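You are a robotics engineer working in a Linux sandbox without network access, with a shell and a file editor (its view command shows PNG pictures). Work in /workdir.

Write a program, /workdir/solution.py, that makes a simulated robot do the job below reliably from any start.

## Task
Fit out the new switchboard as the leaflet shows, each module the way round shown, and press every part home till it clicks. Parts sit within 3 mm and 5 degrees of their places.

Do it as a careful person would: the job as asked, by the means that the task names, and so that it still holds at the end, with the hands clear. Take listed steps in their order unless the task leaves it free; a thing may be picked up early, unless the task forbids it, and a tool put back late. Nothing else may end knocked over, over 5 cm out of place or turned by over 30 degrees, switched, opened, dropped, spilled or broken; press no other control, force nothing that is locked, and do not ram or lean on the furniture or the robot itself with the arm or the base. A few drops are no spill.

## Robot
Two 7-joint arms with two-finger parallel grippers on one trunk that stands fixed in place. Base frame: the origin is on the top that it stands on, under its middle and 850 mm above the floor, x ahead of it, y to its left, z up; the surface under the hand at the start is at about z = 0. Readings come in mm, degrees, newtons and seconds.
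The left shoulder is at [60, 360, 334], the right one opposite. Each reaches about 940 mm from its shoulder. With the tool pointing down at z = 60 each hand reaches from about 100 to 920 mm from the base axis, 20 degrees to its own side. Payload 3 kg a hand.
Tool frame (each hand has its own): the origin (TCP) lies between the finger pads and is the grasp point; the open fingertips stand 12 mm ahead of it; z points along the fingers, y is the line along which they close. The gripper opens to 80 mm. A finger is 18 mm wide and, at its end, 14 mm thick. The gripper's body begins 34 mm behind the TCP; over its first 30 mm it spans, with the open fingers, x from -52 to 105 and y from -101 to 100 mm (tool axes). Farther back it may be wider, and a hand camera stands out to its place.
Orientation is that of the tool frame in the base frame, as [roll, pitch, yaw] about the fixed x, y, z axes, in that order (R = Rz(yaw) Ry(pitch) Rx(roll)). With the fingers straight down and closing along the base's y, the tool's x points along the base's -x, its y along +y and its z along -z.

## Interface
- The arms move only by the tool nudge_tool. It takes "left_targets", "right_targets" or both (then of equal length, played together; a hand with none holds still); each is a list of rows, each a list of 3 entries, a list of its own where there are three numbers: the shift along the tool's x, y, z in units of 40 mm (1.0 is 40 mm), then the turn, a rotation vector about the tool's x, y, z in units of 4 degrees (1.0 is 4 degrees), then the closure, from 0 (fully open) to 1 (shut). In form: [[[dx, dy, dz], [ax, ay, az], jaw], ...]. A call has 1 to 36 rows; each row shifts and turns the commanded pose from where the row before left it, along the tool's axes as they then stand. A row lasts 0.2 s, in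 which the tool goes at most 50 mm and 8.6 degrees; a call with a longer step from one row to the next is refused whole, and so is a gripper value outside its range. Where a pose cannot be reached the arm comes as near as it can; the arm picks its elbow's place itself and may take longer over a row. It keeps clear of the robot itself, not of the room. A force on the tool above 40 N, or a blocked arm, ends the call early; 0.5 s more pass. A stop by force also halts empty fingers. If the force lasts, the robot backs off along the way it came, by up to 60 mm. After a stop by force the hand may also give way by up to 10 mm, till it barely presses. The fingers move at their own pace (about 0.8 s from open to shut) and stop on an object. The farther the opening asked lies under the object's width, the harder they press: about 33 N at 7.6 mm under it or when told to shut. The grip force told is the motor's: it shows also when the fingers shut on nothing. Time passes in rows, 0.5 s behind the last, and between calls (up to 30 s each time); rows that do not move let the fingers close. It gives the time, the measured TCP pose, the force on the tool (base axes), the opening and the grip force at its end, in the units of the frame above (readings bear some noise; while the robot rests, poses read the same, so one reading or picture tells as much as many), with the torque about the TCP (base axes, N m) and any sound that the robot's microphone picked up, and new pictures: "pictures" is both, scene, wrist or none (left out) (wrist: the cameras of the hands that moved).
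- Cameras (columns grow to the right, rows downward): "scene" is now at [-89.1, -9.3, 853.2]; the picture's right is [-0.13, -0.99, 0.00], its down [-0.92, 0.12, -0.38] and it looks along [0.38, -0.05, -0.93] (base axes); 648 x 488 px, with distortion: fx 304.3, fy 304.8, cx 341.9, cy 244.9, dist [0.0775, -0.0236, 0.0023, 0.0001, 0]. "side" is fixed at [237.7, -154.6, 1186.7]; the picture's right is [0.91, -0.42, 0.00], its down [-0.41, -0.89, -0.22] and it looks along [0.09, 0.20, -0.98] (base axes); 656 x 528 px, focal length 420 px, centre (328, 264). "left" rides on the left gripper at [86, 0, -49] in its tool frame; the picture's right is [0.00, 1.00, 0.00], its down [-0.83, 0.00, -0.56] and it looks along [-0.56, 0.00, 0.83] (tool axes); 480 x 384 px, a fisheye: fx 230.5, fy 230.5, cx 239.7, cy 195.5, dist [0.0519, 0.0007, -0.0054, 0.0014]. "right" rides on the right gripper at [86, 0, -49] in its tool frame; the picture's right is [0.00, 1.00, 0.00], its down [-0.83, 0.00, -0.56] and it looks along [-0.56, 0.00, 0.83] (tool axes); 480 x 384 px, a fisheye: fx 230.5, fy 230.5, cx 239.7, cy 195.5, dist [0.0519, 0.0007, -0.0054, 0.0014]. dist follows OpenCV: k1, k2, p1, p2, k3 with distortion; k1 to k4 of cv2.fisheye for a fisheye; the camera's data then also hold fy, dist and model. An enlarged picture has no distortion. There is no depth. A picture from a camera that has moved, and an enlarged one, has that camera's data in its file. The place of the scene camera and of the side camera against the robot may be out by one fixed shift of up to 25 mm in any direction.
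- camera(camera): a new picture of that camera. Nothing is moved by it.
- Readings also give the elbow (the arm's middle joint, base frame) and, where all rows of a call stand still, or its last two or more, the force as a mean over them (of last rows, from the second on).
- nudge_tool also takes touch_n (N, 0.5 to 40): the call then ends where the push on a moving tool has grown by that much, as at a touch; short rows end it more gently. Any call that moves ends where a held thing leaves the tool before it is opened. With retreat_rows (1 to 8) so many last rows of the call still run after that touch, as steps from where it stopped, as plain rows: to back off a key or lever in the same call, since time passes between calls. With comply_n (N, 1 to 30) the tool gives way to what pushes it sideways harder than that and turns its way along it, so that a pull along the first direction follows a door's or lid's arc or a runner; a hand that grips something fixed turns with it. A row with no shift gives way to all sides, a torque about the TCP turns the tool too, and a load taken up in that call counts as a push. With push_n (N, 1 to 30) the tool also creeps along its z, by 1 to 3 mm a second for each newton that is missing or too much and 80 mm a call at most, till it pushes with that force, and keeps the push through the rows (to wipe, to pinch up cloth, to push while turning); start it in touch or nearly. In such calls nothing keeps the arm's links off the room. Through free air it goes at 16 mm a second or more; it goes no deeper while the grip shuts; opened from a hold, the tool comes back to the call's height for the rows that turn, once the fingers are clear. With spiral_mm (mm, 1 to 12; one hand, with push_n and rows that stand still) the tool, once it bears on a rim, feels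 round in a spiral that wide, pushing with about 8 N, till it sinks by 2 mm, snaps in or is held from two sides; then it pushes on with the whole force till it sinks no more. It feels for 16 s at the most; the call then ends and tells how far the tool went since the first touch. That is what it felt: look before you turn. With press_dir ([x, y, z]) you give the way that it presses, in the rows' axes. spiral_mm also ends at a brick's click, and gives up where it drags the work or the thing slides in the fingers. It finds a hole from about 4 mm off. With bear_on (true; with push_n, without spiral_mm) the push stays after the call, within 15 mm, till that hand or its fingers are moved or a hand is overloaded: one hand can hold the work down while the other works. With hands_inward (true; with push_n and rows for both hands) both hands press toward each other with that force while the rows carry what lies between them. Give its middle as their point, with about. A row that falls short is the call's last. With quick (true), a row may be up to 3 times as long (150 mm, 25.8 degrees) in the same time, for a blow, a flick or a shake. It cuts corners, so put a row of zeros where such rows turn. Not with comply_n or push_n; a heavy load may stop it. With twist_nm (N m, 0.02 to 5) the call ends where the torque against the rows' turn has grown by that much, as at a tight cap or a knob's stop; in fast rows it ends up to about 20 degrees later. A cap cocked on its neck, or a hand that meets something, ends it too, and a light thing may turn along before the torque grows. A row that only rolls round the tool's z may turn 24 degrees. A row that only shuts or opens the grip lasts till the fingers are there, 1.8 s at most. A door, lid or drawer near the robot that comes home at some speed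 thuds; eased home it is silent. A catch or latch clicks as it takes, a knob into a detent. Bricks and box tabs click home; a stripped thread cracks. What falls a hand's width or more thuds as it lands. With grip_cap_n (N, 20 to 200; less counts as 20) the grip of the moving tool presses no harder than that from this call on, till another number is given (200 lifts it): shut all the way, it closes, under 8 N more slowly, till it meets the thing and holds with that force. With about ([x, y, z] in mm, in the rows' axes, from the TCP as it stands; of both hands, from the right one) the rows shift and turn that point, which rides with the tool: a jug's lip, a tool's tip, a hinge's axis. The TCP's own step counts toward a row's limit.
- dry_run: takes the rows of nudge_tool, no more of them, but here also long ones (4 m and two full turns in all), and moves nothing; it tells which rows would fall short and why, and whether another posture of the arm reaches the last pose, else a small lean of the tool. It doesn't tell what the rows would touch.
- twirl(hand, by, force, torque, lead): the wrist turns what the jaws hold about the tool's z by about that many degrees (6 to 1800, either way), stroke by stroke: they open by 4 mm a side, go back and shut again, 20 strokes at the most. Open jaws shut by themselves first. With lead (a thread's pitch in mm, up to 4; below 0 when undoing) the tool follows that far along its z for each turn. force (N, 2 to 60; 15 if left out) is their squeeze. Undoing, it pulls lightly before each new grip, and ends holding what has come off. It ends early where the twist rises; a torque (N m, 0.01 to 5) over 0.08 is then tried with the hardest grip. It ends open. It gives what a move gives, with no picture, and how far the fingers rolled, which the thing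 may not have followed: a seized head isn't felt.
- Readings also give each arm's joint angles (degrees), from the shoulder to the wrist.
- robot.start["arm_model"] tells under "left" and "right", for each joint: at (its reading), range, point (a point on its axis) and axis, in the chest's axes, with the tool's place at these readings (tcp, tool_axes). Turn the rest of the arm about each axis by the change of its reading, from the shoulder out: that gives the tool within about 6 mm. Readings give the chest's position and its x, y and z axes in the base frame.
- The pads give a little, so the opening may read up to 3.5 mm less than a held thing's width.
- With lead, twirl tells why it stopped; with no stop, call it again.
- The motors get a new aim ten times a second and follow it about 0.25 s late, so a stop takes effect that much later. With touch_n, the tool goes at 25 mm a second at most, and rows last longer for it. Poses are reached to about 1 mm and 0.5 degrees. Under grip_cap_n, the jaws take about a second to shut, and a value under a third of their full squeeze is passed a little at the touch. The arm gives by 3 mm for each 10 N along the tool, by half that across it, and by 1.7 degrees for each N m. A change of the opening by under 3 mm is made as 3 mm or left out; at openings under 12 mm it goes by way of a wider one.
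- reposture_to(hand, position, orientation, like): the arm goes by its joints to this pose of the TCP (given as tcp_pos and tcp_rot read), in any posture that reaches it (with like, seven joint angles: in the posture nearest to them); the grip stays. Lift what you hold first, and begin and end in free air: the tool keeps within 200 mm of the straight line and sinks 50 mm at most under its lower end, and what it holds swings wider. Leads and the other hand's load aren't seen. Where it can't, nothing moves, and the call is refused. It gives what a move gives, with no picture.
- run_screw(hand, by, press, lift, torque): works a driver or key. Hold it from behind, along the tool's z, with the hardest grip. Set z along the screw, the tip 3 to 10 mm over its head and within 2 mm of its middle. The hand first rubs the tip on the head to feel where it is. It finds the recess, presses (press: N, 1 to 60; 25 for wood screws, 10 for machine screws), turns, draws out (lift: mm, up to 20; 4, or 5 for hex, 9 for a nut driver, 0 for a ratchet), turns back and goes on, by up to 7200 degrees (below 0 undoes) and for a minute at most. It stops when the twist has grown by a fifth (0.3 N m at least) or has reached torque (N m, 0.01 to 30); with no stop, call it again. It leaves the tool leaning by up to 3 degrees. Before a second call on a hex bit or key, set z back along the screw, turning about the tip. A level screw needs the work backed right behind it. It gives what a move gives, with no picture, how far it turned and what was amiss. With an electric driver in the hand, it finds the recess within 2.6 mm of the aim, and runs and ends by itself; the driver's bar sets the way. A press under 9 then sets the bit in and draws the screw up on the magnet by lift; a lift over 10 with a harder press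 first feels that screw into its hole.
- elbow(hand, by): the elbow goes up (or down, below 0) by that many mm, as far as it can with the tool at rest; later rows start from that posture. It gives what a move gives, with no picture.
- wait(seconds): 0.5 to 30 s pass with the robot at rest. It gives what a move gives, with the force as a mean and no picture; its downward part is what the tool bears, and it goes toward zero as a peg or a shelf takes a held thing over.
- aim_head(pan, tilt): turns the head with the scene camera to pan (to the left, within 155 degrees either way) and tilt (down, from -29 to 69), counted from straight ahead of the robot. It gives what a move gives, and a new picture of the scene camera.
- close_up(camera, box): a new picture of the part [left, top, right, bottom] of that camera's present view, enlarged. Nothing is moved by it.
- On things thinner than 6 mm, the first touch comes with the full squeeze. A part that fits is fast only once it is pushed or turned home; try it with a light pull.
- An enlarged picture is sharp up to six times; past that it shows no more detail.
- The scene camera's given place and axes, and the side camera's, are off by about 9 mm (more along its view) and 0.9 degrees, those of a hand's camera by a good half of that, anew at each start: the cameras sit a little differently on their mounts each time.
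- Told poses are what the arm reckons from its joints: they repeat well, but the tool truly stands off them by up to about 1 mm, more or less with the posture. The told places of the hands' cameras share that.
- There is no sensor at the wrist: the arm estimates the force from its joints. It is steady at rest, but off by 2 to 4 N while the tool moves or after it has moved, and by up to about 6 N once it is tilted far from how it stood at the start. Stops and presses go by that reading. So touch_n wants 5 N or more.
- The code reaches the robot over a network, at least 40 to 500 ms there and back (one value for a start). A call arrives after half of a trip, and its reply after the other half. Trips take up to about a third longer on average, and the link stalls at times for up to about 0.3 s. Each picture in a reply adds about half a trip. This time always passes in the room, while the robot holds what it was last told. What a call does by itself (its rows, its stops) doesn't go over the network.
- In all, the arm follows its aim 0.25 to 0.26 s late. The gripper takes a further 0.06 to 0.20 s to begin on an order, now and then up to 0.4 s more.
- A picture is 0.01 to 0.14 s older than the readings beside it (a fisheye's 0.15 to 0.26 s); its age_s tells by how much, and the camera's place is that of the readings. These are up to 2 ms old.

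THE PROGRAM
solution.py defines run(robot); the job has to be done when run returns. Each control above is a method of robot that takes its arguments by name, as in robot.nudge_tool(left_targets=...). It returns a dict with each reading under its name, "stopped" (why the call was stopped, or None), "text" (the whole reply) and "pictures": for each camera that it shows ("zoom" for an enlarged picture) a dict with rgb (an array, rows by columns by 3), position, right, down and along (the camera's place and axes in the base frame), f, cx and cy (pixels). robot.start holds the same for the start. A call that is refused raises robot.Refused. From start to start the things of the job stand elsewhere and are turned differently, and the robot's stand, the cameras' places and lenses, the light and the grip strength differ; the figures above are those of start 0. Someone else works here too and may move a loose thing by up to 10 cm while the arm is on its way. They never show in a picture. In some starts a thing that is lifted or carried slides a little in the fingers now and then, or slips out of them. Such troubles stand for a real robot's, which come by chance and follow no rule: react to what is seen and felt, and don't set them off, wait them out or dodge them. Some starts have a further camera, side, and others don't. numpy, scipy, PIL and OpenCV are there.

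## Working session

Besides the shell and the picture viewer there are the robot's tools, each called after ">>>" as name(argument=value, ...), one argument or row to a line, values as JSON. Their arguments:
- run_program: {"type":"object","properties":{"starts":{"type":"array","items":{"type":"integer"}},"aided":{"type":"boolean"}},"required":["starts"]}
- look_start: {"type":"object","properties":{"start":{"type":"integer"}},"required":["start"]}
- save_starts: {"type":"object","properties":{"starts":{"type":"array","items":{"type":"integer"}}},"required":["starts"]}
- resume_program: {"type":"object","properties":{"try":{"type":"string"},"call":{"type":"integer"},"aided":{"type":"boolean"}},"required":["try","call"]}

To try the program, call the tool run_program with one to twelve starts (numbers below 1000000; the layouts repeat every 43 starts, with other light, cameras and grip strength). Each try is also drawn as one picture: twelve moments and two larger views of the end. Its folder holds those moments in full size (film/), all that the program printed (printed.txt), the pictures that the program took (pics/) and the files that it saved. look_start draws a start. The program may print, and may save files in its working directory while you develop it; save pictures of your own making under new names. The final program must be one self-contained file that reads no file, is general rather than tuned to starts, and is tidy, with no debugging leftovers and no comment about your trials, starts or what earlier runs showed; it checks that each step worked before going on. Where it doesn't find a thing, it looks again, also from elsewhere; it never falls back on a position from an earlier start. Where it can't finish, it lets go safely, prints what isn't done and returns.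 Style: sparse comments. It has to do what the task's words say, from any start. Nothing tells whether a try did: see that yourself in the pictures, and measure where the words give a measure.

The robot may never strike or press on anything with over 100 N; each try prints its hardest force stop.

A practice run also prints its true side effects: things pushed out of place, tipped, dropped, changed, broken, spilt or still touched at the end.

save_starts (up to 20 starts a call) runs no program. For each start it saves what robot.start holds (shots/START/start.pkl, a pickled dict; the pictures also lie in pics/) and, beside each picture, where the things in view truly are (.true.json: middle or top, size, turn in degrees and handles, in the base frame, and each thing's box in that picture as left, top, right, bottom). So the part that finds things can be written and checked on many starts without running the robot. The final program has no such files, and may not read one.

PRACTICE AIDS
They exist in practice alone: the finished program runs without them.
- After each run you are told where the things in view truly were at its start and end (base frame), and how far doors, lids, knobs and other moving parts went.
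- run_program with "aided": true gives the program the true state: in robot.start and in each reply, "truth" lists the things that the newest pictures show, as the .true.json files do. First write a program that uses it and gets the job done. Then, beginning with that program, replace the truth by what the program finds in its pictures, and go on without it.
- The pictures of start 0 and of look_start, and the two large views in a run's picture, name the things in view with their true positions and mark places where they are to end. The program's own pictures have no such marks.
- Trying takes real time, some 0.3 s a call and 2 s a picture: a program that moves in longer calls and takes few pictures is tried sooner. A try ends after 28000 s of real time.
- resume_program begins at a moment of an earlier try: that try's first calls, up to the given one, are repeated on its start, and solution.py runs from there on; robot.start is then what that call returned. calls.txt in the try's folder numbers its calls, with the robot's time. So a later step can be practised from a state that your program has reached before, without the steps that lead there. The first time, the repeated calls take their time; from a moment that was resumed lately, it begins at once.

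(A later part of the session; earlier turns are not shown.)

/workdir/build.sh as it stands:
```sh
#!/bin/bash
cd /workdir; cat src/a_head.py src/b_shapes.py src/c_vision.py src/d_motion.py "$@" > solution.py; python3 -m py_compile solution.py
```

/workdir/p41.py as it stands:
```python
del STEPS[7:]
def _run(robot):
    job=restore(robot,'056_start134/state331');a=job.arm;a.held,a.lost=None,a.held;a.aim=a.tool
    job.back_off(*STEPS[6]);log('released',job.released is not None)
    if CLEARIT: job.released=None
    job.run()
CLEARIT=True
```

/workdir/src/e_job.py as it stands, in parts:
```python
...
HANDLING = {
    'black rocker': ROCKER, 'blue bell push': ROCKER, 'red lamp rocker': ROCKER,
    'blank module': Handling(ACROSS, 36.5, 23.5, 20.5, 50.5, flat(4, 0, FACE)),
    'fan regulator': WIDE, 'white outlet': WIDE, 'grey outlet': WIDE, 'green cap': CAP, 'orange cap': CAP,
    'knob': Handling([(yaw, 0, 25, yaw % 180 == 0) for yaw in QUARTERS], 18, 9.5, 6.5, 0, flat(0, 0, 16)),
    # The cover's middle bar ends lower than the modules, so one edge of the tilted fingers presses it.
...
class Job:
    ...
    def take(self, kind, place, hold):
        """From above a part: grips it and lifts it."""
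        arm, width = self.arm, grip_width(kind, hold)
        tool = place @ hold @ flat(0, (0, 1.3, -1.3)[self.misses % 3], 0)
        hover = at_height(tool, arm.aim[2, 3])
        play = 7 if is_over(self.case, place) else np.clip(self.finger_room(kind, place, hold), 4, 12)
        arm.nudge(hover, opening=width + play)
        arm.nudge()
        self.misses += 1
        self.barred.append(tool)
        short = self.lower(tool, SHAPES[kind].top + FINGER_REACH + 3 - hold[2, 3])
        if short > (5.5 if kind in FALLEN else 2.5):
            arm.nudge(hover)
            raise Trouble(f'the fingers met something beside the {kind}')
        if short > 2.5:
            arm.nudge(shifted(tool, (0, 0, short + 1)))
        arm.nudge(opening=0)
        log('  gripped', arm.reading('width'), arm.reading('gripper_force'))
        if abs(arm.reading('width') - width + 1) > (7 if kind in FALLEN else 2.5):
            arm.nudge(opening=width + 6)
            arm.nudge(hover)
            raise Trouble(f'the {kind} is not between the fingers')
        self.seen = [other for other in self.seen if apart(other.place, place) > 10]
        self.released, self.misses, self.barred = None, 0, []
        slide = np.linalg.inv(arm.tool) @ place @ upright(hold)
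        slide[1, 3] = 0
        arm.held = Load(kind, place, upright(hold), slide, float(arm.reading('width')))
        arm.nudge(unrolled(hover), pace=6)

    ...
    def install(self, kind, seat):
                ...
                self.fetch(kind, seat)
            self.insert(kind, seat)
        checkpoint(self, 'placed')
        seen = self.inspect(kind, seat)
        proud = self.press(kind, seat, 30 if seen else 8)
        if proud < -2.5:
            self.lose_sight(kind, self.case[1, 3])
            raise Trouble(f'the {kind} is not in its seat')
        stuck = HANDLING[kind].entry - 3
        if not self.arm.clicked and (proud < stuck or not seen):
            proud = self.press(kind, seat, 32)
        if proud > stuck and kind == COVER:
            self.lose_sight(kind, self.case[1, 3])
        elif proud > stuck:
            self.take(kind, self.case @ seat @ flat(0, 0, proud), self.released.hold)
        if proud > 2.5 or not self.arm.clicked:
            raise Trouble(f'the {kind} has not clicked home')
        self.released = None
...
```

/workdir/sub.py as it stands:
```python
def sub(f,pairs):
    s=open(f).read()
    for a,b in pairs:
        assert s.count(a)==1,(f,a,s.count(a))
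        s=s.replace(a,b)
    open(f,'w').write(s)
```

```bash
cd /workdir && cat src/a_head.py src/c_vision.py; sed -n 268,305p src/e_job.py
```

```text
"""Fit out the modular switchboard: modules, cover plate, fan knob, safety caps.

Lengths are in mm, angles in degrees, poses are 4 x 4 matrices in the base frame.
"""
from dataclasses import dataclass
from itertools import product

import cv2
import numpy as np
from scipy.optimize import least_squares
from scipy.spatial.distance import cdist
from scipy.spatial.transform import Rotation


# ---------------------------------------------------------------- poses

def turn(axes, angles):
    return Rotation.from_euler(axes, angles, degrees=True).as_matrix()


def pose(position=(0, 0, 0), rotation=np.eye(3)):
    matrix = np.eye(4)
    matrix[:3, :3], matrix[:3, 3] = rotation, position
    return matrix


def flat(x, y, z, yaw=0.0):
    return pose((x, y, z), turn('z', yaw))


def pointing_down(position, yaw, lean=0.0):
    """A tool pose with the camera's side toward yaw; lean raises that side."""
    return pose(position, turn('ZXY', [yaw, 180, lean]))


def shifted(matrix, by):
    return pose(matrix[:3, 3] + by, matrix[:3, :3])


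def twisted(matrix, twist):
    """The pose shifted and turned along its own axes."""
    return matrix @ pose(twist[:3], Rotation.from_rotvec(twist[3:], degrees=True).as_matrix())


def twist_between(first, second):
    step = np.linalg.inv(first) @ second
    return np.r_[step[:3, 3], Rotation.from_matrix(step[:3, :3]).as_rotvec(degrees=True)]


def apply(matrix, points):
    return np.asarray(points, float) @ matrix[:3, :3].T + matrix[:3, 3]


def yaw_of(matrix):
    return np.degrees(np.arctan2(matrix[1, 0], matrix[0, 0]))


def lean_of(tool):
    return np.degrees(np.arcsin(tool[2, 0]))


def tilt_of(matrix):
    return np.degrees(np.arccos(np.clip(matrix[2, 2], -1, 1)))


def wrap(angle, period=360):
    return (angle + period / 2) % period - period / 2


def norm(vectors):
    return np.linalg.norm(vectors, axis=-1)


def apart(first, second):
    return norm(first[:2, 3] - second[:2, 3])


# ---------------------------------------------------------------- vision

FAIR, CLEAR, GOOD = 0.33, 0.43, 0.5


class View:
    """An enlarged (pinhole) picture of a hand camera, with what is known to block its sight."""

    def __init__(self, picture, told, mount, blockers):
        self.told, self.camera = told, twisted(told, mount)
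        self.focal, self.middle = picture['f'], np.array([picture['cx'], picture['cy']])
        self.image = cv2.GaussianBlur(np.asarray(picture['rgb'], np.float32), (0, 0), 0.8)
        self.size = np.array(self.image.shape[1::-1])
        self.blockers, self.maps = blockers, {}

    def project(self, points, camera=None):
        local = apply(np.linalg.inv(self.camera if camera is None else camera), points)
        return local[..., :2] / np.maximum(local[..., 2:], 1) * self.focal + self.middle

    def sample(self, pixels):
        return cv2.remap(self.image, pixels.astype(np.float32), None, cv2.INTER_LINEAR,
                         borderMode=cv2.BORDER_REPLICATE)

    def shows(self, points, blockers=()):
        pixels = self.project(points)
        inside = ((pixels > 3) & (pixels < self.size - 4)).all(-1)
        return inside & unblocked(points, self.camera[:3, 3], [*self.blockers, *blockers])

    def edge_maps(self, z, corner, size, cell):
        """Seen from straight above at a level: how clearly an edge runs in each of eight directions."""
        key = z, *corner, *size, cell
        if key not in self.maps:
            fine = int(np.ceil(cell / 0.9))
            x, y = np.meshgrid(*(corner[i] + np.arange(size[i] * fine) * cell / fine for i in (0, 1)))
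            pixels = self.project(np.dstack([x, y, np.full_like(x, z)]))
            above = cv2.GaussianBlur(self.sample(pixels), (0, 0), 0.8)
            inside = ((pixels > 2) & (pixels < self.size - 3)).all(-1)
            dx, dy = (cv2.Sobel(above, cv2.CV_32F, *order) / 4 for order in ((1, 0), (0, 1)))
            floor = 4 + 0.06 * above.mean(-1)
            maps = []
            for angle in np.arange(8) * np.pi / 8:
                across, along = (norm(dx * np.float32(np.cos(a)) + dy * np.float32(np.sin(a)))
                                 for a in (angle + np.pi / 2, angle))
                clear = np.maximum(across - 2 * along, 0)
                clear = np.where(inside, clear / (clear + floor), np.float32(0.2))
                maps.append(cv2.dilate(clear, np.ones((fine + 1 | 1,) * 2))[::fine, ::fine].copy())
            self.maps[key] = maps
        return self.maps[key]


class Contour:
    """The picture's edges that run beside each visible piece of a shape's outline."""

    def __init__(self, view, shape, place, reach, blockers=()):
        blockers = [shape.solid(place), *blockers]
        ends = apply(place, shape.edges)
        pixels = view.project(ends)
        along = pixels[:, 1] - pixels[:, 0]
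        self.shown = (view.shows(ends[:, 0], blockers) & view.shows(ends[:, 1], blockers)
                      & (norm(along) > 1.5))
        self.view, self.count = view, int(self.shown.sum())
        if not self.count:
            return
        pixels, along = pixels[self.shown], along[self.shown]
        self.points = shape.edges[self.shown].mean(1)
        self.normals = along[:, ::-1] * [1, -1] / norm(along)[:, None]
        self.pixels = view.project(apply(place, self.points))
        self.scale = view.focal / apply(np.linalg.inv(view.camera) @ place, self.points)[:, 2]
        span = int(reach * self.scale.max()) + 4
        steps = np.arange(-span, span + 1)
        line = self.pixels[:, None] + steps[:, None] * self.normals[:, None]
        profile = np.mean([view.sample(line + t * along[:, None]) for t in np.linspace(-0.4, 0.4, 7)], 0)
        slope = norm(profile[:, 2:] - profile[:, :-2])
        before, here, after = slope[:, :-2], slope[:, 1:-1], slope[:, 2:]
        peak = (here >= before) & (here > after)
        floor = 2.5 + 0.04 * profile[:, 2:-2].mean(-1)
        self.offsets = steps[2:-2] + peak * 0.5 * (before - after) / np.minimum(before - 2 * here + after, -1e-6)
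        self.weights = peak * here ** 2 / (here ** 2 + floor ** 2)

    def moves(self, place, camera=None):
        """How far, in pixels, each piece lies from where the picture was read."""
        return ((self.view.project(apply(place, self.points), camera) - self.pixels) * self.normals).sum(-1)

    def nearest(self, moves, width):
        """Offset and weight of the edge that suits each piece best."""
        spread = np.maximum(width * self.scale, 0.7)[:, None]
        weights = self.weights * np.exp(-0.5 * ((self.offsets - moves[:, None]) / spread) ** 2)
        best = np.arange(self.count), weights.argmax(1)
        return self.offsets[best], weights[best]

    def borne(self, place):
        """How well the picture bears out each piece (0 to 1)."""
        return self.nearest(self.moves(place), 0.45)[1] ** 2

    def slopes(self, place):
        return np.array([self.moves(twisted(place, 0.01 * axis)) for axis in np.eye(6)]).T / 0.01

    def best_twist(self, place, spans, step):
        """Tries a grid of twists within the spans."""
        slopes = self.slopes(place)
        effect = np.percentile(np.abs(slopes) / self.scale[:, None], 90, axis=0)
        counts = np.floor(np.asarray(spans) * effect / step + 0.5).astype(int)
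        twists = np.stack(np.meshgrid(*[np.linspace(-s, s, 2 * n + 1) if n else [0]
                                        for s, n in zip(spans, counts)]), -1).reshape(-1, 6)
        width = self.offsets.shape[1]
        spread = np.maximum(0.7 * step * self.scale, 1)[:, None, None]
        lags = np.arange(width)[:, None] - np.arange(width)
        table = (self.weights[:, None] * np.exp(-0.5 * (lags / spread) ** 2)).max(-1)
        index = np.clip(np.rint(twists @ slopes.T).astype(int) + width // 2, 0, width - 1)
        scores = table[np.arange(self.count), index].mean(1)
        scores -= 0.01 * norm(twists / np.maximum(spans, 1e-6))
        return twists[scores.argmax()]


def fit(view, shape, place, spans, slack, blockers=()):
    """Lays a shape's edges on the picture's: searched within spans, then settled with slack to each axis.

    Gives the pose and, for each visible piece of edge, how well the picture bears it out.
    """
    reach = max(spans[:3]) * 1.3 + np.radians(max(spans[3:])) * shape.radius + 1
    contour = Contour(view, shape, place, reach, blockers)
    if contour.count < 8:
        return place, np.zeros(1)
    step = max(0.5, max(spans[:3]) / 8, 1 / contour.scale.mean())
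    place = twisted(place, contour.best_twist(place, spans, step))
    stiffness = 1 / np.maximum(slack, 1e-4) ** 2
    total = np.zeros(6)
    for width in (step, 0.5, 0.3):
        contour = Contour(view, shape, place, 3 * width, blockers)
        if contour.count < 8:
            return place, np.zeros(1)
        slopes, twist = contour.slopes(place), np.zeros(6)
        for _ in range(6):
            offsets, weights = contour.nearest(slopes @ twist, width)
            weighed = slopes.T * weights / np.maximum(0.5 * contour.scale, 1) ** 2
            twist = np.linalg.solve(weighed @ slopes + np.diag(stiffness), weighed @ offsets - stiffness * total)
        place, total = twisted(place, twist), total + twist
    return place, contour.borne(place)


def fit_freely(view, shape, place, span, tilt=0):
    """Fits a thing at any distance near its place, and at a tilt of up to about so many degrees."""
    ray, fits = place[:3, 3] - view.camera[:3, 3], []
    tilts = [[0, 3, 4, tilt, 0, 0], [3, 0, 4, 0, tilt, 0]] if tilt else []
    for farther in range(-21, 22, 7):
        fitted = shifted(place, farther * ray / norm(ray))
        for spans in [span, span, 0, 0, 0, 2], *tilts, [3, 3, 4, 0, 0, 1], [1, 1, 1, 0, 0, 0]:
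            fitted, borne = fit(view, shape, fitted, spans, [99, 99, 9, 2 + tilt, 2 + tilt, 9])
        fits.append((fitted, borne))
    return max(fits, key=lambda fitted: fitted[1].mean())


def colour_misfits(view, shape, place):
    """How badly the picture shows each of a shape's colours (0 to 9)."""
    spots = apply(place, shape.spots)
    shown = view.shows(spots, [shape.solid(place)])
    if view.shows(spots).mean() < 0.5 or shown.sum() < 2:
        return np.full(1, 9.0)
    seen, wanted = np.log(view.sample(view.project(spots[shown])[None])[0] + 15), np.log(shape.colours[shown] + 15)
    lighter = (seen - wanted).mean(1)
    tint = norm(seen - wanted - lighter[:, None]) / (0.15 + 0.35 * norm(wanted - wanted.mean(1, keepdims=True)))
    shade = (lighter - np.clip(np.median(lighter), -0.35, 0.25)) / 0.45
    misfit = np.minimum(tint ** 2 + np.minimum(shade ** 2, 4), 9)
    return np.array([misfit[(wanted == colour).all(1)].mean() for colour in np.unique(wanted, axis=0)])


def likely_places(view, shape, level, window, count):
    """The best matches of a shape's upper edges, at any yaw, in a window (x, y, half width) of the counter."""
    middles, ways = shape.edges.mean(1), shape.edges[:, 1] - shape.edges[:, 0]
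    upper = (np.abs(ways[:, 2]) < 0.75 * norm(ways)) & shape.is_bare(middles)
    middles, ways = middles[upper], ways[upper]
    cell, rim = (1.5, 27) if shape.radius < 70 else (3, 47)
    size = int(2 * window[2] / cell)
    corner = np.subtract(window[:2], window[2] + rim * cell)
    maps = [view.edge_maps(2 * round(z / 2), corner, (size + 2 * rim,) * 2, cell) for z in level + middles[:, 2]]
    yaws = np.linspace(0, 360, 48 if shape.radius < 70 else 144, endpoint=False)
    scores = np.zeros((len(yaws), size, size), np.float32)
    for index, yaw in enumerate(yaws):
        shifts = np.rint(middles @ turn('z', yaw).T / cell).astype(int) + rim
        directions = np.rint((np.degrees(np.arctan2(ways[:, 1], ways[:, 0])) + yaw) / 22.5).astype(int) % 8
        for clearness, (x, y, _), direction in zip(maps, shifts, directions):
            scores[index] += clearness[direction][y:y + size, x:x + size]
    best, places = scores.max(0) / len(middles), []
    while len(places) < count and best.max() > 0.3:
        y, x = np.unravel_index(best.argmax(), best.shape)
        places.append(flat(*corner + (np.array([x, y]) + rim) * cell, level, yaws[scores[:, y, x].argmax()]))
        cv2.circle(best, (int(x), int(y)), 8, 0, -1)
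    return places


@dataclass(eq=False)
class Sighting:
    kind: str
    place: np.ndarray
    support: float
    evidence: float

    @property
    def is_likely(self):
        """The many ways to lie make chance matches of a fallen part common, so more must speak for one."""
        if self.kind in FALLEN:
            return self.support > GOOD and self.evidence > min(11, len(SHAPES[self.kind].edges) / 15)
        return self.support > FAIR

    def replaces(self, older):
        return apart(self.place, older.place) < 20 and (self.kind == older.kind or self.evidence > older.evidence)


def weigh(view, kind, place, borne):
    misfit = colour_misfits(view, SHAPES[kind], place).max()
    return Sighting(kind, place, borne.mean() - 0.06 * misfit, (borne - 0.4).sum() - 4 * misfit)


def is_over(case, place):
    return (np.abs(apply(np.linalg.inv(case), place[:3, 3])[:2]) < (111, 76)).all()


def is_cornered(view, shape, place):
    """Whether the picture bears out a shape's edges in every direction, as a mere straight rim would not."""
    contour = Contour(view, shape, place, 1)
    if not contour.count:
        return False
    return np.linalg.eigvalsh(contour.normals.T * (contour.borne(place) - 0.22) @ contour.normals)[0] > 0


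def fit_fallen(view, shape, place):
    """Fits a part that touches the level of its place, at about its shape's tilt."""
    level = place[2, 3]
    for spans in [7, 3, 0, 0, 0, 8], [6, 1, 0, 0, 16, 0], [1, 5, 0, 12, 0, 0], [3, 1, 0, 0, 6, 4]:
        place, _ = fit(view, shape, place, spans, [9, 9, 0.5, 3, 6, 9])
        ray = place[:3, 3] - view.camera[:3, 3]
        place = shifted(place, ray / ray[2] * (level - apply(place, shape.edges)[..., 2].min()))
        if colour_misfits(view, shape, place).max() > 3.5 or tilt_of(place) > 22:
            return place, np.zeros(1)
    place, borne = fit(view, shape, place, [1, 1, 0, 0, 0, 0], [9, 9, 0.5, 2, 2, 3])
    return place, borne * is_cornered(view, shape, place)


def fit_upright(view, shape, place):
    swing = 0 if shape is SHAPES['knob'] else np.degrees(5 / shape.radius)
    return fit(view, shape, place, [2.5, 2.5, 0, 0, 0, swing], [9, 9, 0, 0, 0, swing])


def small_sightings(view, kind, window, case, levels):
    """Where a small part may be, each in the likeliest of its lookalike turns."""
    shape, method = SHAPES[kind], fit_fallen if kind in FALLEN else fit_upright
    for level in levels:
        if level in IN_SLOT and (kind in FALLEN or shape.top < FACE):
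            continue
        for place in likely_places(view, shape, level, window, 7 if window[2] > 50 else 4):
            if is_over(case, place) == (level > TRAY_FLOOR):
                fits = [method(view, shape, place @ flat(0, 0, 0, angle)) for angle in shape.lookalikes]
                yield max((weigh(view, kind, *fitted) for fitted in fits), key=lambda sighting: sighting.evidence)


def shows_through(view, board, case, part):
    """Whether edges of the board are seen where the part would hide them."""
    case, _ = fit(view, board, case, [2, 2, 0, 0, 0, 0], [3, 3, 0, 0, 0, 1])
    contour = Contour(view, board, case, 1)
    if not contour.count:
        return False
    hidden = ~unblocked(apply(case, contour.points), view.camera[:3, 3], [SHAPES[part.kind].solid(part.place)])
    borne = contour.borne(case)[hidden]
    return len(borne) > 3 and borne.mean() > 0.35


def cover_sightings(view, window, levels):
    """Where the cover may lie, level or askew."""
    for level in (COVER_REST, MODULE_HEADS) if CASE_TOP in levels else (COVER_REST,):
        places = likely_places(view, SHAPES[COVER], level, window, 2)
        for place in places + [flat(*window[:2], level, yaw_of(best)) for best in places[:1]]:
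            yield weigh(view, COVER, *fit_freely(view, SHAPES[COVER], place, 4, 7))


def is_same(view, part, likelier):
    """Whether two sightings stand too close, or in the same line of sight, to be two things."""
    eye, (place, blocks) = view.camera[:3, 3], SHAPES[part.kind].solid(part.place)
    rays = apply(place, blocks.mean(1)) - eye
    in_line = not unblocked(eye - rays * eye[2] / rays[:, 2:], eye, [SHAPES[likelier.kind].solid(likelier.place)]).all()
    close = apart(part.place, likelier.place) < (100 if part.kind == COVER else 20)
    return close or in_line and likelier.kind in FALLEN


def recognise(view, kinds, window, case, levels):
    """The parts of these kinds that are in a window of the counter."""
    sightings = [sighting for kind in kinds for sighting in
                 (cover_sightings(view, window, levels) if kind == COVER
                  else small_sightings(view, kind, window, case, levels))]
    kept = []
    for sighting in sorted(sightings, key=lambda sighting: -sighting.evidence):
        if sighting.is_likely and not any(is_same(view, sighting, other) for other in kept):
            kept.append(sighting)
    return kept

    def vantage(self, part, hold):
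        """Where the hand has its last look at a part; how a fallen one lies shows best from high above."""
        return lookout(*part.place[:2, 3] - (60, 0)) if part.kind in FALLEN else self.hover(part, hold)

    def is_solid(self, part):
        """A real part shows the same from a second place, which a chance match, as on the leaflet, does not."""
        x, y, z = part.place[:3, 3]
        self.arm.travel(lookout(x - 30, y + 100))
        view = self.arm.look(square(x, y, 50, z + 21))
        place, borne = fit(view, SHAPES[part.kind], part.place, [3, 3, 0, 0, 0, 0], [3, 3, 2, 3, 3, 2])
        second = weigh(view, part.kind, place, borne)
        log('  second look', round(second.support, 2), round(second.evidence))
        show(view, [(SHAPES[part.kind], second.place)])
        return second.support > CLEAR

    def reach(self, goal):
        """Travels to a pose, which stays barred if that fails."""
        self.barred.append(goal)
        self.arm.travel(goal)
        self.barred.pop()

    def approach(self, kind, seat):
        """Brings the hand over a part of this kind, as a fresh close look shows it; gives the part and the hold."""
        wanted = [kind, *fallen_kinds(kind)]

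        def order(option):
            cost, _, part = option
            astray = part.kind in FALLEN or is_over(self.case, part.place)
            return astray != (kind in self.dropped), -part.evidence if astray else cost

        for _ in range(20):
            options = [(*self.choose_hold(part, seat), part) for part in self.seen if part.kind in wanted]
            options = [option for option in options if option[0] < np.inf]
            if not options:
                if not self.searches:
                    break
                self.search(kind, *self.searches.pop(0))
                continue
```

```bash
cd /workdir && cat src/d_motion.py; cat t81.py; cat lg.py
```

```text
# ---------------------------------------------------------------- arms

LIMITS = np.array([[-164, 164], [-99, 99], [-164, 164], [6, 174], [-164, 164], [-33, 179], [-209, 119]])
UPPER_ARM, FOREARM, WRIST = np.array([82.5, 0, 316]), np.array([-82.5, 0, 384]), np.array([-88, 0, 207])
HAND_RIM = np.array([[x, y, -40] for x, y in ((130, 0), (-52, 0), (0, 101), (0, -101),
                                              (20, 98), (20, -98), (-20, 98), (-20, -98))])
BASE_RADIUS, BACK_OF_COUNTER = 101, 430
FINGER_REACH = 12
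FINGERTIPS = np.array([(9, 0, FINGER_REACH), (-9, 0, FINGER_REACH)])
CARRY_HEIGHT = 110


class Trouble(Exception):
    """A step did not work."""


@dataclass
class Load:
    """What a hand holds: where it stood, the tool's planned pose in its frame, and how it has slid from that."""
    kind: str
    origin: np.ndarray
    hold: np.ndarray
    slide: np.ndarray
    width: float
    reversed: bool = False

    @property
    def place(self):
        return self.slide @ np.linalg.inv(self.hold)


def free_lean(z, height):
    """How far the tool may lean at z on a way that crosses at that height."""
    return np.interp(z, [72, height], [0, 32])


def overreach(points):
    """How far these points go into the things that stand and lean at the back of the counter."""
    return (points[:, 0] - 0.7 * points[:, 2]).max() - BACK_OF_COUNTER


class Kinematics:
    def __init__(self, start, side):
        self.sign = 1 if side == 'right' else -1
        self.shoulder = np.add(start['chest position'], start['arm_model'][side]['point'][0])
        self.refused, self.load_rim = [], None

    def chain(self, joints):
        """Elbow, wrist and tool positions and tool rotations for rows of joint angles."""
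        q = np.atleast_2d(joints) * [self.sign, 1, self.sign, 1, self.sign, 1, self.sign]
        upper = turn('ZYZ', q[:, :3])
        fore = upper @ turn('y', q[:, 3:4])
        hand = fore @ turn('ZY', q[:, 4:6])
        elbow = self.shoulder + upper @ UPPER_ARM
        wrist = elbow + fore @ FOREARM
        return elbow, wrist, wrist + hand @ WRIST, hand @ turn('z', q[:, 6:])

    def postures(self, tool):
        """All postures that reach a pose, over a grid of angles of the last joint."""
        q7 = np.arange(LIMITS[6, 0] + 1, LIMITS[6, 1], 2.0)
        wrist = tool[:3, :3] @ turn('z', -self.sign * q7[:, None])
        span = np.einsum('nji,nj->ni', wrist, tool[:3, 3] - wrist @ WRIST - self.shoulder)
        upper, fore = norm(UPPER_ARM), norm(FOREARM)
        with np.errstate(invalid='ignore'):
            q4 = (np.arccos((norm(span) ** 2 - upper ** 2 - fore ** 2) / (2 * upper * fore))
                  + np.arcsin(UPPER_ARM[0] / upper) - np.arcsin(FOREARM[0] / fore))
            across = UPPER_ARM[0] * np.cos(q4) - UPPER_ARM[2] * np.sin(q4) + FOREARM[0]
            along = UPPER_ARM[0] * np.sin(q4) + UPPER_ARM[2] * np.cos(q4) + FOREARM[2]
            swivel = np.arcsin(-self.sign * span[:, 1] / across)
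        found = [np.zeros((0, 7))]
        real = np.isfinite(swivel)
        if real.any():
            q7, wrist, span, q4, across, along, swivel = (
                values[real] for values in (q7, wrist, span, q4, across, along, swivel))
            for q5 in (swivel, np.copysign(np.pi, swivel) - swivel):
                q6 = np.arctan2(across * np.cos(q5), along) - np.arctan2(span[:, 0], span[:, 2])
                lower = np.c_[np.degrees(q4), np.degrees(q5), wrap(np.degrees(q6) - 90) + 90]
                arm = wrist @ turn('YZY', lower * [1, self.sign, 1]).transpose(0, 2, 1)
                angles = np.degrees([self.sign * np.arctan2(arm[:, 1, 2], arm[:, 0, 2]),
                                     np.arccos(np.clip(arm[:, 2, 2], -1, 1)),
                                     self.sign * np.arctan2(arm[:, 2, 1], -arm[:, 2, 0])]).T
                found += [np.c_[angles, lower, q7], np.c_[wrap(angles * [1, -1, 1] + [180, 0, 180]), lower, q7]]
        found = np.vstack(found)
        found = found[((found > LIMITS[:, 0] + 1) & (found < LIMITS[:, 1] - 1)).all(1) & (np.abs(found[:, 1]) < 82)]
        return found[self.wrist_gap(found) > 2] if len(found) else found

    @staticmethod
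    def features(joints):
        """Coordinates in which distance means motion, also with the upper arm upright."""
        q1, q2, q3 = joints[:, :3].T
        return np.c_[q1 + q3, 2 * q2 * np.cos(np.radians(q1)), 2 * q2 * np.sin(np.radians(q1)),
                     0.6 * q1, 0.6 * q3, joints[:, 3:]]

    @staticmethod
    def wrist_gap(joints):
        """The gap between the wrist's housings and the arm's own shoulder, all taken as balls."""
        upper = turn('ZYZ', joints[:, :3])
        fore = upper @ turn('YZ', joints[:, 3:5])
        centre = upper @ (UPPER_ARM + turn('y', joints[:, 3:4]) @ FOREARM)[..., None]
        hand, column = fore @ turn('y', joints[:, 5:6]), turn('z', joints[:, :1])
        wrist = centre + np.concatenate([fore @ np.array([[0, 84, 0], [0, 81, -63], [0, 0, 4]]).T,
                                         hand @ np.array([[-88, 0, -6], [-88, 0, 60]]).T], 2)
        shoulder = column @ np.array([[0, -86, 0], [0, 88, 0], [0, 0, 0], [0, 0, -80], [0, 0, -160]]).T
        gaps = np.linalg.norm(shoulder[..., None] - wrist[:, :, None], axis=1) - [123, 103, 122, 111, 113]
        return gaps.min((1, 2))

    def body_gap(self, joints):
        """The gap between the arm and the mast or the other arm's shoulder."""
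        elbow, wrist, tip, rotation = self.chain(joints)
        flange, other = tip - WRIST[2] * rotation[:, :, 2], self.shoulder * [1, -1, 1]
        mast = norm(np.linspace(elbow, wrist, 6)[..., :2]).min(0)
        return np.minimum(np.minimum(norm(flange - other), norm(wrist - other)) - 205, mast - 105)

    def strain(self, joints):
        """Grows near joint limits, near the robot itself, with the elbow swung aside and near refused postures."""
        margin = np.minimum(joints - LIMITS[:, 0], LIMITS[:, 1] - joints)
        strain = 400 * (np.exp(-margin / [8, 8, 8, 5, 5, 5, 8])).sum(1)
        strain += 2000 * np.exp(-np.maximum(self.wrist_gap(joints), -30) / 5)
        strain += 1000 * np.exp(-np.maximum(self.body_gap(joints), -30) / 8)
        # Folded with the wrist turned this way, the arm drifts toward its own shoulder.
        strain += 600 * (joints[:, 4] < -90) * np.clip((joints[:, 3] - 150) / 10, 0, 1)
        strain += 0.1 * (joints[:, 1] * np.sin(np.radians(joints[:, 2]))) ** 2 + 0.01 * joints[:, 2] ** 2
        for refused in self.refused:
            strain += 30000 * np.exp(-(norm(self.features(joints) - self.features(refused[None])) / 12) ** 2)
        return strain

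    def room(self, points):
        """How far these points stay off the two arms' bases."""
        return min(norm(points[:, :2] - self.shoulder[:2] * [1, side]).min() for side in (1, -1)) - BASE_RADIUS

    def clearances(self, tool):
        """The hand has to stay off the bases; a wide load also off the mast, the back of the counter and the work."""
        gaps = [self.room(apply(tool, HAND_RIM))]
        if self.load_rim is not None:
            rim = apply(tool, self.load_rim)
            gaps += [self.room(rim) - 22, norm(rim[:, :2]).min() - 105, -overreach(rim) - 40, rim[:, 2].min() - 60]
        return np.array(gaps)

    def ease(self, tool):
        """The least strain with which a pose is reached."""
        postures = self.postures(tool)
        return self.strain(postures).min() if len(postures) and self.room(apply(tool, HAND_RIM)) >= 0 else np.inf

    def outward(self, place):
        way = (place - self.shoulder) * [1, 1, 0]
        return way / norm(way)

    def is_cramped(self, tool):
        """Close to the arm's base with the camera outward, where a lean frees the wrist."""
        return norm((tool[:3, 3] - self.shoulder)[:2]) < 205 and tool[:3, 0] @ self.outward(tool[:3, 3]) > 0.5

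    def leaning(self, tool, angle):
        about = Rotation.from_rotvec(angle * np.cross(self.outward(tool[:3, 3]), [0, 0, 1]), degrees=True)
        return pose(tool[:3, 3], about.as_matrix() @ tool[:3, :3])

    def follow(self, joints, tools, height):
        """The smoothest row of postures along a row of tool poses, and its cost.

        High up the tool may lean outward, which lets the wrist turn over.
        """
        layers, sources, cost = [np.array([joints])], [], np.zeros(1)
        allowed = np.minimum(self.clearances(tools[0]), self.clearances(tools[-1])).clip(max=0) - 2
        for tool in tools:
            last = tool is tools[-1]
            most = 0 if last else int(free_lean(tool[2, 3], height))
            leans = {lean: self.leaning(tool, lean) for lean in range(0, most + 1, 8)}
            options = {lean: self.postures(leant) for lean, leant in leans.items()
                       if (self.clearances(leant) >= allowed).all()}
            if not sum(map(len, options.values())):
                return np.inf, None
            layer = np.vstack(list(options.values()))
            steps = cdist(self.features(layers[-1]), self.features(layer), 'sqeuclidean') + cost[:, None]
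            sources.append(steps.argmin(0))
            cost = steps.min(0) + self.strain(layer) * (20 if last else 0.5)
            cost += np.concatenate([np.full(len(postures), 3 * lean) for lean, postures in options.items()])
            layers.append(layer)
        index, postures = cost.argmin(), []
        for layer, source in zip(layers[::-1], sources[::-1]):
            postures.insert(0, layer[index])
            index = source[index]
        return cost.min(), postures

    def strays(self, first, last, line, height, tilt):
        """How badly a plain joint move leaves a line of points or the upright, or grazes the robot; 1 is fair."""
        between = np.linspace(first, last, 9)[1:-1]
        places, rotations = self.chain(between)[2:]
        off = norm(places[:, None] - line).min(1) / np.interp(places[:, 2], [80, 110], [3, 9])
        lean = np.degrees(np.arccos(np.clip(-rotations[:, 2, 2], -1, 1))) - tilt - free_lean(places[:, 2], height)
        return max(off.max(), lean.max() / 4, 1 - self.wrist_gap(between).min() / 2, self.sweep(first, last) / 3)

    def sweep(self, first, last):
        """How much of its clearance a wide load loses in the course of a plain joint move."""
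        if self.load_rim is None:
            return 0
        gaps = np.array([self.clearances(tool) for tool in map(pose, *self.chain(np.linspace(first, last, 9))[2:])])
        return (gaps[[0, -1]].min(0).clip(max=0) - gaps).max()

    def thinned(self, joints, postures, *route):
        """The fewest of these postures that still keep the tool on the line."""
        chosen = [joints]
        while postures:
            near = [i for i, posture in enumerate(postures) if np.abs(posture - chosen[-1]).max() < 60]
            index = next((i for i in near[::-1] if self.strays(chosen[-1], postures[i], *route) < 1), 0)
            if self.strays(chosen[-1], postures[index], *route) > 2.5:
                return None
            chosen.append(postures[index])
            postures = postures[index + 1:]
        return chosen[1:]

    def climb(self, place, height):
        """Corners of the way up from a place; near its base the arm can only rise slantwise."""
        steep = max(min(height, 74 + 0.55 * (norm((place - self.shoulder)[:2]) - 162)), place[2])
        out = self.outward(place) * max(height - steep, 0) / 0.55
        return [np.r_[place[:2], steep], np.r_[(place + out)[:2], max(height, steep)]]

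    def leg(self, joints, tool, goal, height):
        """Postures that take the tool up, across and down to the goal, or None."""
        corners = np.array([tool[:3, 3], *self.climb(tool[:3, 3], height),
                            *self.climb(goal[:3, 3], height)[::-1], goal[:3, 3]])
        lengths = norm(np.diff(corners, axis=0))
        marks = np.r_[0, np.cumsum(lengths + 1e-3)]
        line = np.array([np.interp(np.linspace(0, marks[-1], 400), marks, axis) for axis in corners.T]).T
        crossing = np.array([0, 0, 1, 0, 0])
        swing, leans, plans = wrap(yaw_of(goal) - yaw_of(tool)), np.array([lean_of(tool), lean_of(goal)]), []
        for by in (swing, swing - np.copysign(360, swing)):
            counts = np.ceil(np.maximum(lengths / 15 - 0.01, crossing * max(abs(by) / 10, 10))).astype(int)
            stretches = zip(corners, corners[1:], counts, crossing, crossing.cumsum())
            stations = [(start + (end - start) * t, done + share * (t - 1))
                        for start, end, count, share, done in stretches
                        for t in np.linspace(0, 1, count + 1)[1:]]
            tools = [pointing_down(place, yaw_of(tool) + by * t, leans @ (1 - t, t)) for place, t in stations]
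            cost, postures = self.follow(joints, tools, height)
            postures = postures and self.thinned(joints, postures, line, height, np.abs(leans).max())
            if postures:
                plans.append((cost + 20 * abs(by), postures))
        return min(plans, key=lambda plan: plan[0])[1] if plans else None

    def ways(self, joints, tool, goal):
        """The direct way, then ways over open ground, where the wrist can unwind; a wide load may also go higher."""
        heights = [CARRY_HEIGHT] if self.load_rim is None else [CARRY_HEIGHT, CARRY_HEIGHT + 40]
        for height in heights:
            yield self.leg(joints, tool, goal, height)
        for (x, y), height in product([(305, 40), (370, 200)], heights):
            for yaw in sorted(range(0, 360, 60), key=lambda yaw: abs(wrap(yaw - yaw_of(tool)))):
                halt = pointing_down([x, -y * self.sign, height + 15], yaw)
                first = self.clearances(halt).min() >= 0 and self.leg(joints, tool, halt, height)
                second = first and self.leg(first[-1], halt, goal, height)
                yield second and first + second

    def plan(self, joints, tool, goal):
        """The first way that ends in an easy posture, else the one that ends easiest."""
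        found, easy = [], self.ease(goal) + 100
        for postures in filter(None, self.ways(joints, tool, goal)):
            found.append((self.strain(postures[-1][None])[0], postures))
            if found[-1][0] < easy:
                break
        return min(found, key=lambda way: way[0])[1] if found else None


class Arm:
    def __init__(self, robot, side):
        self.robot, self.side, self.reply = robot, side, robot.start
        self.kinematics = Kinematics(robot.start, side)
        self.aim, self.opening = self.tool, 80
        self.lens = lens = robot.start['pictures'][side]
        axes = Rotation.from_matrix(np.c_[lens['right'], lens['down'], lens['along']]).as_matrix()
        self.lens_place = np.linalg.inv(self.tool) @ pose(lens['position'], axes)
        self.mount, self.calibrated = np.zeros(6), False
        self.held, self.lost, self.clicked = None, None, False

    def reading(self, name):
        return np.array(self.reply[f'{self.side}_{name}'], float)

    @property
    def tool(self):
        return pose(self.reading('tcp_pos'), turn('xyz', self.reading('tcp_rot')))

    def listen(self, reply):
        self.clicked |= any('heard' in line and ('snap' in line or 'click' in line)
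                            for line in reply['text'].split('\n'))
        return reply

    def take_in(self, reply, goal):
        """Keeps the readings of a move; gives why it was stopped, if it was."""
        self.reply = self.listen(reply)
        stopped = reply['stopped'] or ('out of reach' if 'out of reach' in reply['text'] else None)
        self.aim = self.tool if stopped else goal
        note_reply(self, stopped)
        if stopped and 'blocked' in stopped:
            self.kinematics.refused.append(self.reading('joint angles'))
        if self.held and self.reading('width') < self.held.width - 3:
            self.held, self.lost = None, self.held
            raise Trouble('the part slipped out of the fingers')
        return stopped

    def glide(self, stations, **options):
        """Moves through a row of poses; gives why it was stopped, if it was."""
        twists = map(twist_between, [self.aim, *stations], stations)
        rows = [[(twist[:3] / 40).tolist(), (twist[3:] / 4).tolist(), 1 - self.opening / 80] for twist in twists]
        return self.take_in(self.robot.nudge_tool(**{f'{self.side}_targets': rows}, **options), stations[-1])

    def nudge(self, goal=None, opening=None, pace=15, **options):
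        """A straight move, pace mm a row."""
        self.opening = self.opening if opening is None else float(opening)
        twist = twist_between(self.aim, self.aim if goal is None else goal)
        count = int(min(36, max(1, np.ceil(norm(twist[:3]) / pace), np.ceil(norm(twist[3:]) / 5))))
        return self.glide([twisted(self.aim, twist * (i + 1) / count) for i in range(count)], **options)

    def rub(self, radius):
        """Moves level in a widening spiral, and back to its middle."""
        spiral = [shifted(self.aim, turn('z', 30 * i)[:, 0] * radius * i / 35) for i in range(1, 36)]
        return self.glide([*spiral, self.aim])

    def adopt(self, joints):
        """Goes by the joints to a posture; tells whether the arm got there."""
        (place,), (rotation,) = self.kinematics.chain(joints)[2:]
        angles = Rotation.from_matrix(rotation).as_euler('xyz', degrees=True)
        try:
            reply = self.robot.reposture_to(hand=self.side, position=place.tolist(), orientation=angles.tolist(),
                                            like=joints.tolist())
            stopped = self.take_in(reply, pose(place, rotation))
        except self.robot.Refused:
            log('REFUSED', np.round(joints), np.round(place))
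            stopped = 'blocked'
        if stopped and 'blocked' not in stopped:
            raise Trouble(stopped)
        if stopped:
            self.kinematics.refused.append(joints)
        return not stopped

    def travel(self, goal):
        """Moves up, across and down through free air, minding the arm's posture."""
        kinematics, escapes = self.kinematics, 0
        wide = self.held is not None and self.held.kind == COVER
        kinematics.load_rim = apply(self.held.place, SHAPES[COVER].edges[:, 0]) if wide else None
        for attempt in range(15):
            postures = kinematics.plan(self.reading('joint angles'), self.tool, goal)
            if postures and all(self.adopt(joints) for joints in postures):
                return
            cramped = norm((self.tool[:3, 3] - kinematics.shoulder)[:2]) < 235
            if cramped and escapes < 4 and (not postures or attempt % 3 == 2):
                log('ESCAPE')
                away = 18 * kinematics.outward(self.tool[:3, 3]) + (0, 0, 12)
                self.nudge(shifted(kinematics.leaning(self.tool, 3), away), pace=6)
                kinematics.refused.clear()
                escapes += 1
            elif not postures:
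                break
        kinematics.refused.clear()
        raise Trouble(f'the {self.side} arm finds no way to {np.round(goal[:3, 3])}')

    def blocks(self):
        half = float(self.reading('width')) / 2
        return np.array([*(block(20, 15.5, -10, 13, y=side * (half + 7.4)) for side in (1, -1)),
                         *(block(24, 33, -40, -8, y=side * (half + 16)) for side in (1, -1)),
                         block(87, 202, -100, -33, x=-8.5)])

    def look(self, points):
        """An enlarged picture of the hand's camera round these points."""
        lens = self.lens
        local = apply(np.linalg.inv(self.tool @ twisted(self.lens_place, self.mount)), points)
        slant = np.arctan2(norm(local[:, :2]), local[:, 2])
        radius = lens['f'] * slant * (1 + lens['dist'][0] * slant ** 2)
        pixels = local[:, :2] * (radius / (norm(local[:, :2]) + 1e-9))[:, None] + [lens['cx'], lens['cy']]
        size = np.array(lens['rgb'].shape[1::-1])
        pixels = np.clip(pixels, 0, size)
        half = np.clip(np.ptp(pixels, axis=0).max() / 2, 45, 170)
        middle = np.clip((pixels.min(0) + pixels.max(0)) / 2, half, size - half)
        box = [int(value) for value in (*(middle - half), *(middle + half))]
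        picture = self.listen(self.robot.close_up(camera=self.side, box=box))['pictures']['zoom']
        return View(picture, self.tool @ self.lens_place, self.mount, [(self.tool, self.blocks())])
from dev import *
exec(open('src/d_motion.py').read());log=lambda *a:None
exec(open('src/e_job.py').read())
def job(case,n,dropped):
    j=Job.__new__(Job);j.case=case;j.fitted=STEPS[:n];j.board=assembly(j.fitted);j.seen=[];j.dropped=dropped;return j
def pr(S): print([(s.kind,s.place[:3,3].round().tolist(),round(yaw_of(s.place)),round(s.support,2),round(s.evidence)) for s in S])
j=job(flat(262,-24,0,77.3),6,{'black rocker':-42});k='black rocker';n=30
for x in 135,225,315,400:
    for y in -92,8:
        t=time.time();S=j.note(vload('056_start134',n),SMALL_PARTS+fallen_kinds(k),(x,y,55),CLEAR);print(n,round(time.time()-t),end=' ');pr(S);n+=1
for n in 39,40: pr(j.note(vload('056_start134',n),SMALL_PARTS+fallen_kinds(k),(288,-42,42)))
j=job(flat(250,-124,0,-172),5,{});k='white outlet'
for n,x,y in (64,364,-70),(68,370,-117),(119,368,-95),(122,366,-85): pr(j.note(vload('056_start122',n),SMALL_PARTS+fallen_kinds(k),(x,y,42)))
n=35
for x in 135,225,315,400:
    for y in 50,150: j.note(vload('056_start122',n),SMALL_PARTS+fallen_kinds(k),(x,y,55),CLEAR);n+=1
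pr(j.seen)
import sys,re
# compact log: lg.py run [from] [to]
L=open(f'/workdir/runs/{sys.argv[1]}/log.txt').read().split('\n')
def squeeze(l):
    return re.sub(r'(\[v(\d+)\] )(\[v\d+\] )*(\[v(\d+)\] )',r'[v\2-\5] ',l)
for l in L[int(sys.argv[2]) if len(sys.argv)>2 else 0:int(sys.argv[3]) if len(sys.argv)>3 else None]:
    l=squeeze(l)
    if re.search(r'^  (lower|gripped|reached|--|press)|^case|REFUSED|heard: snap|held \[|inspect|calib|find case|^\[v005',l) and 'all' not in sys.argv: continue
    print(l[:170])
```

```bash
cd /workdir && ls runs | tail -15; cat runs/058_start134/log.txt | cut -c1-260 | head -60
```

```text
056_start132
056_start133
056_start134
057_start122
057_start134
057_start135
057_start136
057_start137
057_start138
057_start139
057_start140
057_start141
057_start142
058_start134
059_start134
released True
===== black rocker t 495.9 call 333
  -- placed t 495.9 call 333
[v001] inspect [-0.13  2.8  17.41  0.95  0.73  1.01] 0.43
case [-0.28 -0.   -0.08] 0.81
  lower end [ 0.98 -0.72 19.7 ] [0.4 2.3 1.4] 0.0 ft hand): the force on the tool changed by as much as was asked; the c
  press 17.7/-0 CLICK
PRINT install: the black rocker has not clicked home
  -- placed t 506.1 call 343
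[v002] inspect [ 0.83  3.2  16.14 -0.14 -0.19  0.58] 0.42
case [-0.12  0.08 -0.02] 0.82
  lower end [-0.21 -0.11 20.2 ] [0.1 3.  2. ] 0.0 ft hand): the force on the tool changed by as much as was asked; the c
  press 18.2/-1 CLICK
PRINT install: the black rocker has not clicked home
  -- placed t 516.0 call 353
[v003] inspect [ 0.85 -0.28 12.95  1.41 -0.39  0.46] 0.42
case [ 0.11 -0.14  0.06] 0.81
  lower end [-0.49  0.27 20.4 ] [-0.5  2.5  2.5] 0.0 ft hand): the force on the tool changed by as much as was asked; the c
  press 18.4/0 CLICK
PRINT install: the black rocker has not clicked home
  -- placed t 525.9 call 363
[v004] inspect [ 0.08  3.14 16.14 -0.27  0.36  0.51] 0.44
case [-0.1  -0.03 -0.03] 0.81
  lower end [ 0.11 -0.1  20.1 ] [-1.   0.9  0.9] 0.0 ft hand): the force on the tool changed by as much as was asked; the c
  press 18.1/1 CLICK
PRINT install: the black rocker has not clicked home
  -- placed t 535.6 call 373
[v005] inspect [ 0.13  3.07 15.89 -0.32  0.43  0.59] 0.44
case [-0.04  0.14  0.03] 0.81
   ! FORCE 378 stopped in row 4 (left hand): the force on the tool passed its limit at 40 N (the readings are from after the stop); the commanded pose is now the measured one
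  lower end [ 0.45  0.48 20.  ] [-0.2  0.5  2. ] 2.0 ft hand): the force on the tool passed its limit at 40 N (the readings
  press 18.0/0 CLICK
PRINT install: the black rocker has not clicked home
  -- placed t 544.9 call 383
[v006] inspect [ 0.09  0.23 12.68  0.55  0.04  0.14] 0.65
case [-0.01 -0.1  -0.05] 0.82
  lower end [-0.34 -0.86 15.5 ] [-0.7  2.   2.1] 0.0 ft hand): the force on the tool changed by as much as was asked; the c
  press 13.5/1 CLICK
PRINT install: the black rocker has not clicked home
  -- placed t 555.1 call 393
[v007] inspect [ 0.02  0.29 12.    0.22 -0.18  0.03] 0.64
case [-0.04  0.17  0.03] 0.82
  lower end [-0.07  0.02 15.4 ] [-0.5  1.1  1.6] 0.0 ft hand): the force on the tool changed by as much as was asked; the c
  press 13.4/0 CLICK
PRINT install: the black rocker has not clicked home
  -- placed t 565.6 call 403
[v008] inspect [-0.1   0.09 11.74  0.17  0.11  0.19] 0.65
case [ 0.11 -0.09  0.01] 0.81
  lower end [-0.28 -0.27 14.9 ] [0.6 1.5 2.6] 0.0 ft hand): the force on the tool changed by as much as was asked; the c
  press 12.9/1 CLICK
PRINT install: the black rocker has not clicked home
  -- placed t 575.9 call 413
[v009] inspect [-0.08  0.32 11.76 -0.08 -0.23 -0.02] 0.65
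case [-0.09  0.01 -0.08] 0.82
  lower end [ 0.47  0.37 14.7 ] [-0.3  0.8  2.4] 0.0 ft hand): the force on the tool changed by as much as was asked; the c
  press 12.7/0 CLICK
PRINT install: the black rocker has not clicked home
PRINT Not fitted: black rocker
END calls 428
```

```bash
cd /workdir && cp -r src src_bak059 && cat > ed31.py <<'E'
from sub import sub
sub('src/e_job.py',[
("        self.released, self.misses, self.barred = None, 0, []\n","        self.released, self.misses, self.barred, arm.clicked = None, 0, [], False\n"),
("        stuck = HANDLING[kind].entry - 3\n","        stuck = min(HANDLING[kind].entry - 3, 13)\n"),
])
E
python3 ed31.py && sed -i 's/CLEARIT=True/CLEARIT=False/' p41.py && ./build.sh src/e_job.py dbg.py p41.py && grep -h "  press" runs/05[567]_start*/log.txt | grep "NO CLICK" | cut -c1-200
```

```text
  press 7.6/0 7.3/2 7.3/5 7.2/10 7.2/13 7.2/18 7.1/20 5.5/19 2.7/15 1.5/17 1.5/19 1.4/24 1.3/26 1.1/31 NO CLICK
  press 14.4/1 13.5/1 12.4/4 12.4/8 10.9/8 9.2/7 8.9/10 8.1/12 7.6/15 6.6/16 6.5/22 6.4/24 4.0/24 1.5/19 1.4/25 1.4/28 1.3/31 NO CLICK
```

>>> resume_program(
  try="056_start134",
  call=332,
)

```text
start 134: the program ran to its end; ended at 674 s after 158 calls; force stops 0; side effects: none; picture: runs/060_start134/film.png
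truly, at the start (base frame, mm): switchboard case middle [262.0, -23.0, 18.0], turned 77.0 degrees; black rocker middle [230.0, 328.0, 23.0], turned -91.0 degrees; black rocker middle [232.0, 408.0, 23.0], turned -91.0 degrees; blue bell push middle [228.0, 208.0, 23.0], turned -91.0 degrees; blank module middle [230.0, 288.0, 21.0], turned -91.0 degrees; fan regulator middle [304.0, 306.0, 25.0], turned -91.0 degrees; white outlet module middle [302.0, 226.0, 21.0], turned -91.0 degrees; black rocker middle [229.0, 248.0, 23.0], turned -91.0 degrees; red lamp rocker middle [231.0, 368.0, 23.0], turned -91.0 degrees; grey outlet module middle [294.0, 398.0, 21.0], turned -96.0 degrees; black fan knob middle [370.0, 305.0, 12.0], turned -91.0 degrees; green safety cap middle [372.0, 385.0, 17.0], turned -91.0 degrees; cover plate middle [347.0, -392.0, 20.0], turned -92.0 degrees; orange safety cap middle [368.0, 225.0, 17.0], turned -91.0 degrees; ceiling light switch middle [638.0, 374.0, 265.0], turned to 7.0 degrees (shut -7.0, open 7.0); sink light switch middle [638.0, 350.0, 268.0], turned to -7.0 degrees (shut -7.0, open 7.0)
truly, at the end (base frame, mm): switchboard case middle [262.0, -24.0, 18.0], turned 77.0 degrees; black rocker middle [293.0, -42.0, 46.0], turned 77.0 degrees; black rocker middle [218.0, -71.0, 31.0], turned 78.0 degrees; blue bell push middle [229.0, -28.0, 31.0], turned 77.0 degrees; blank module middle [233.0, -6.0, 29.0], turned 77.0 degrees; fan regulator middle [241.0, 27.0, 33.0], turned 77.0 degrees; white outlet module middle [283.0, -75.0, 29.0], turned 78.0 degrees; black rocker middle [224.0, -50.0, 32.0], turned 78.0 degrees; red lamp rocker middle [231.0, 368.0, 23.0], turned -91.0 degrees; grey outlet module middle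 [294.0, 398.0, 21.0], turned -96.0 degrees; black fan knob middle [370.0, 305.0, 12.0], turned -91.0 degrees; green safety cap middle [372.0, 385.0, 17.0], turned -91.0 degrees; cover plate middle [347.0, -392.0, 20.0], turned -92.0 degrees; orange safety cap middle [368.0, 225.0, 17.0], turned -91.0 degrees; kettle lid middle [444.0, -716.0, 185.0], turned to -0.0 degrees (shut 0.0, open 80.0); ceiling light switch middle [638.0, 374.0, 265.0], turned to 7.0 degrees (shut -7.0, open 7.0)
truly, parts that move: ceiling light switch turns from -7 (shut) to 7 (open) degrees: 7 at the start, 7 to 7 on the way, 7 at the end; sink light switch turns from -7 (shut) to 7 (open) degrees: -7 at the start, -7 to -7 on the way, -7 at the end; kettle lid turns from 0 (shut) to 80 (open) degrees: -0 at the start, -0 to -0 on the way, -0 at the end
install: the black rocker has not clicked home
install: the black rocker has shifted in the fingers
install: the black rocker has not clicked home
install: the black rocker has shifted in the fingers
install: the black rocker has not clicked home
install: the black rocker has shifted in the fingers
install: the black rocker has not clicked home
install: the black rocker has shifted in the fingers
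install: the black rocker has not clicked home
Not fitted: black rocker
```

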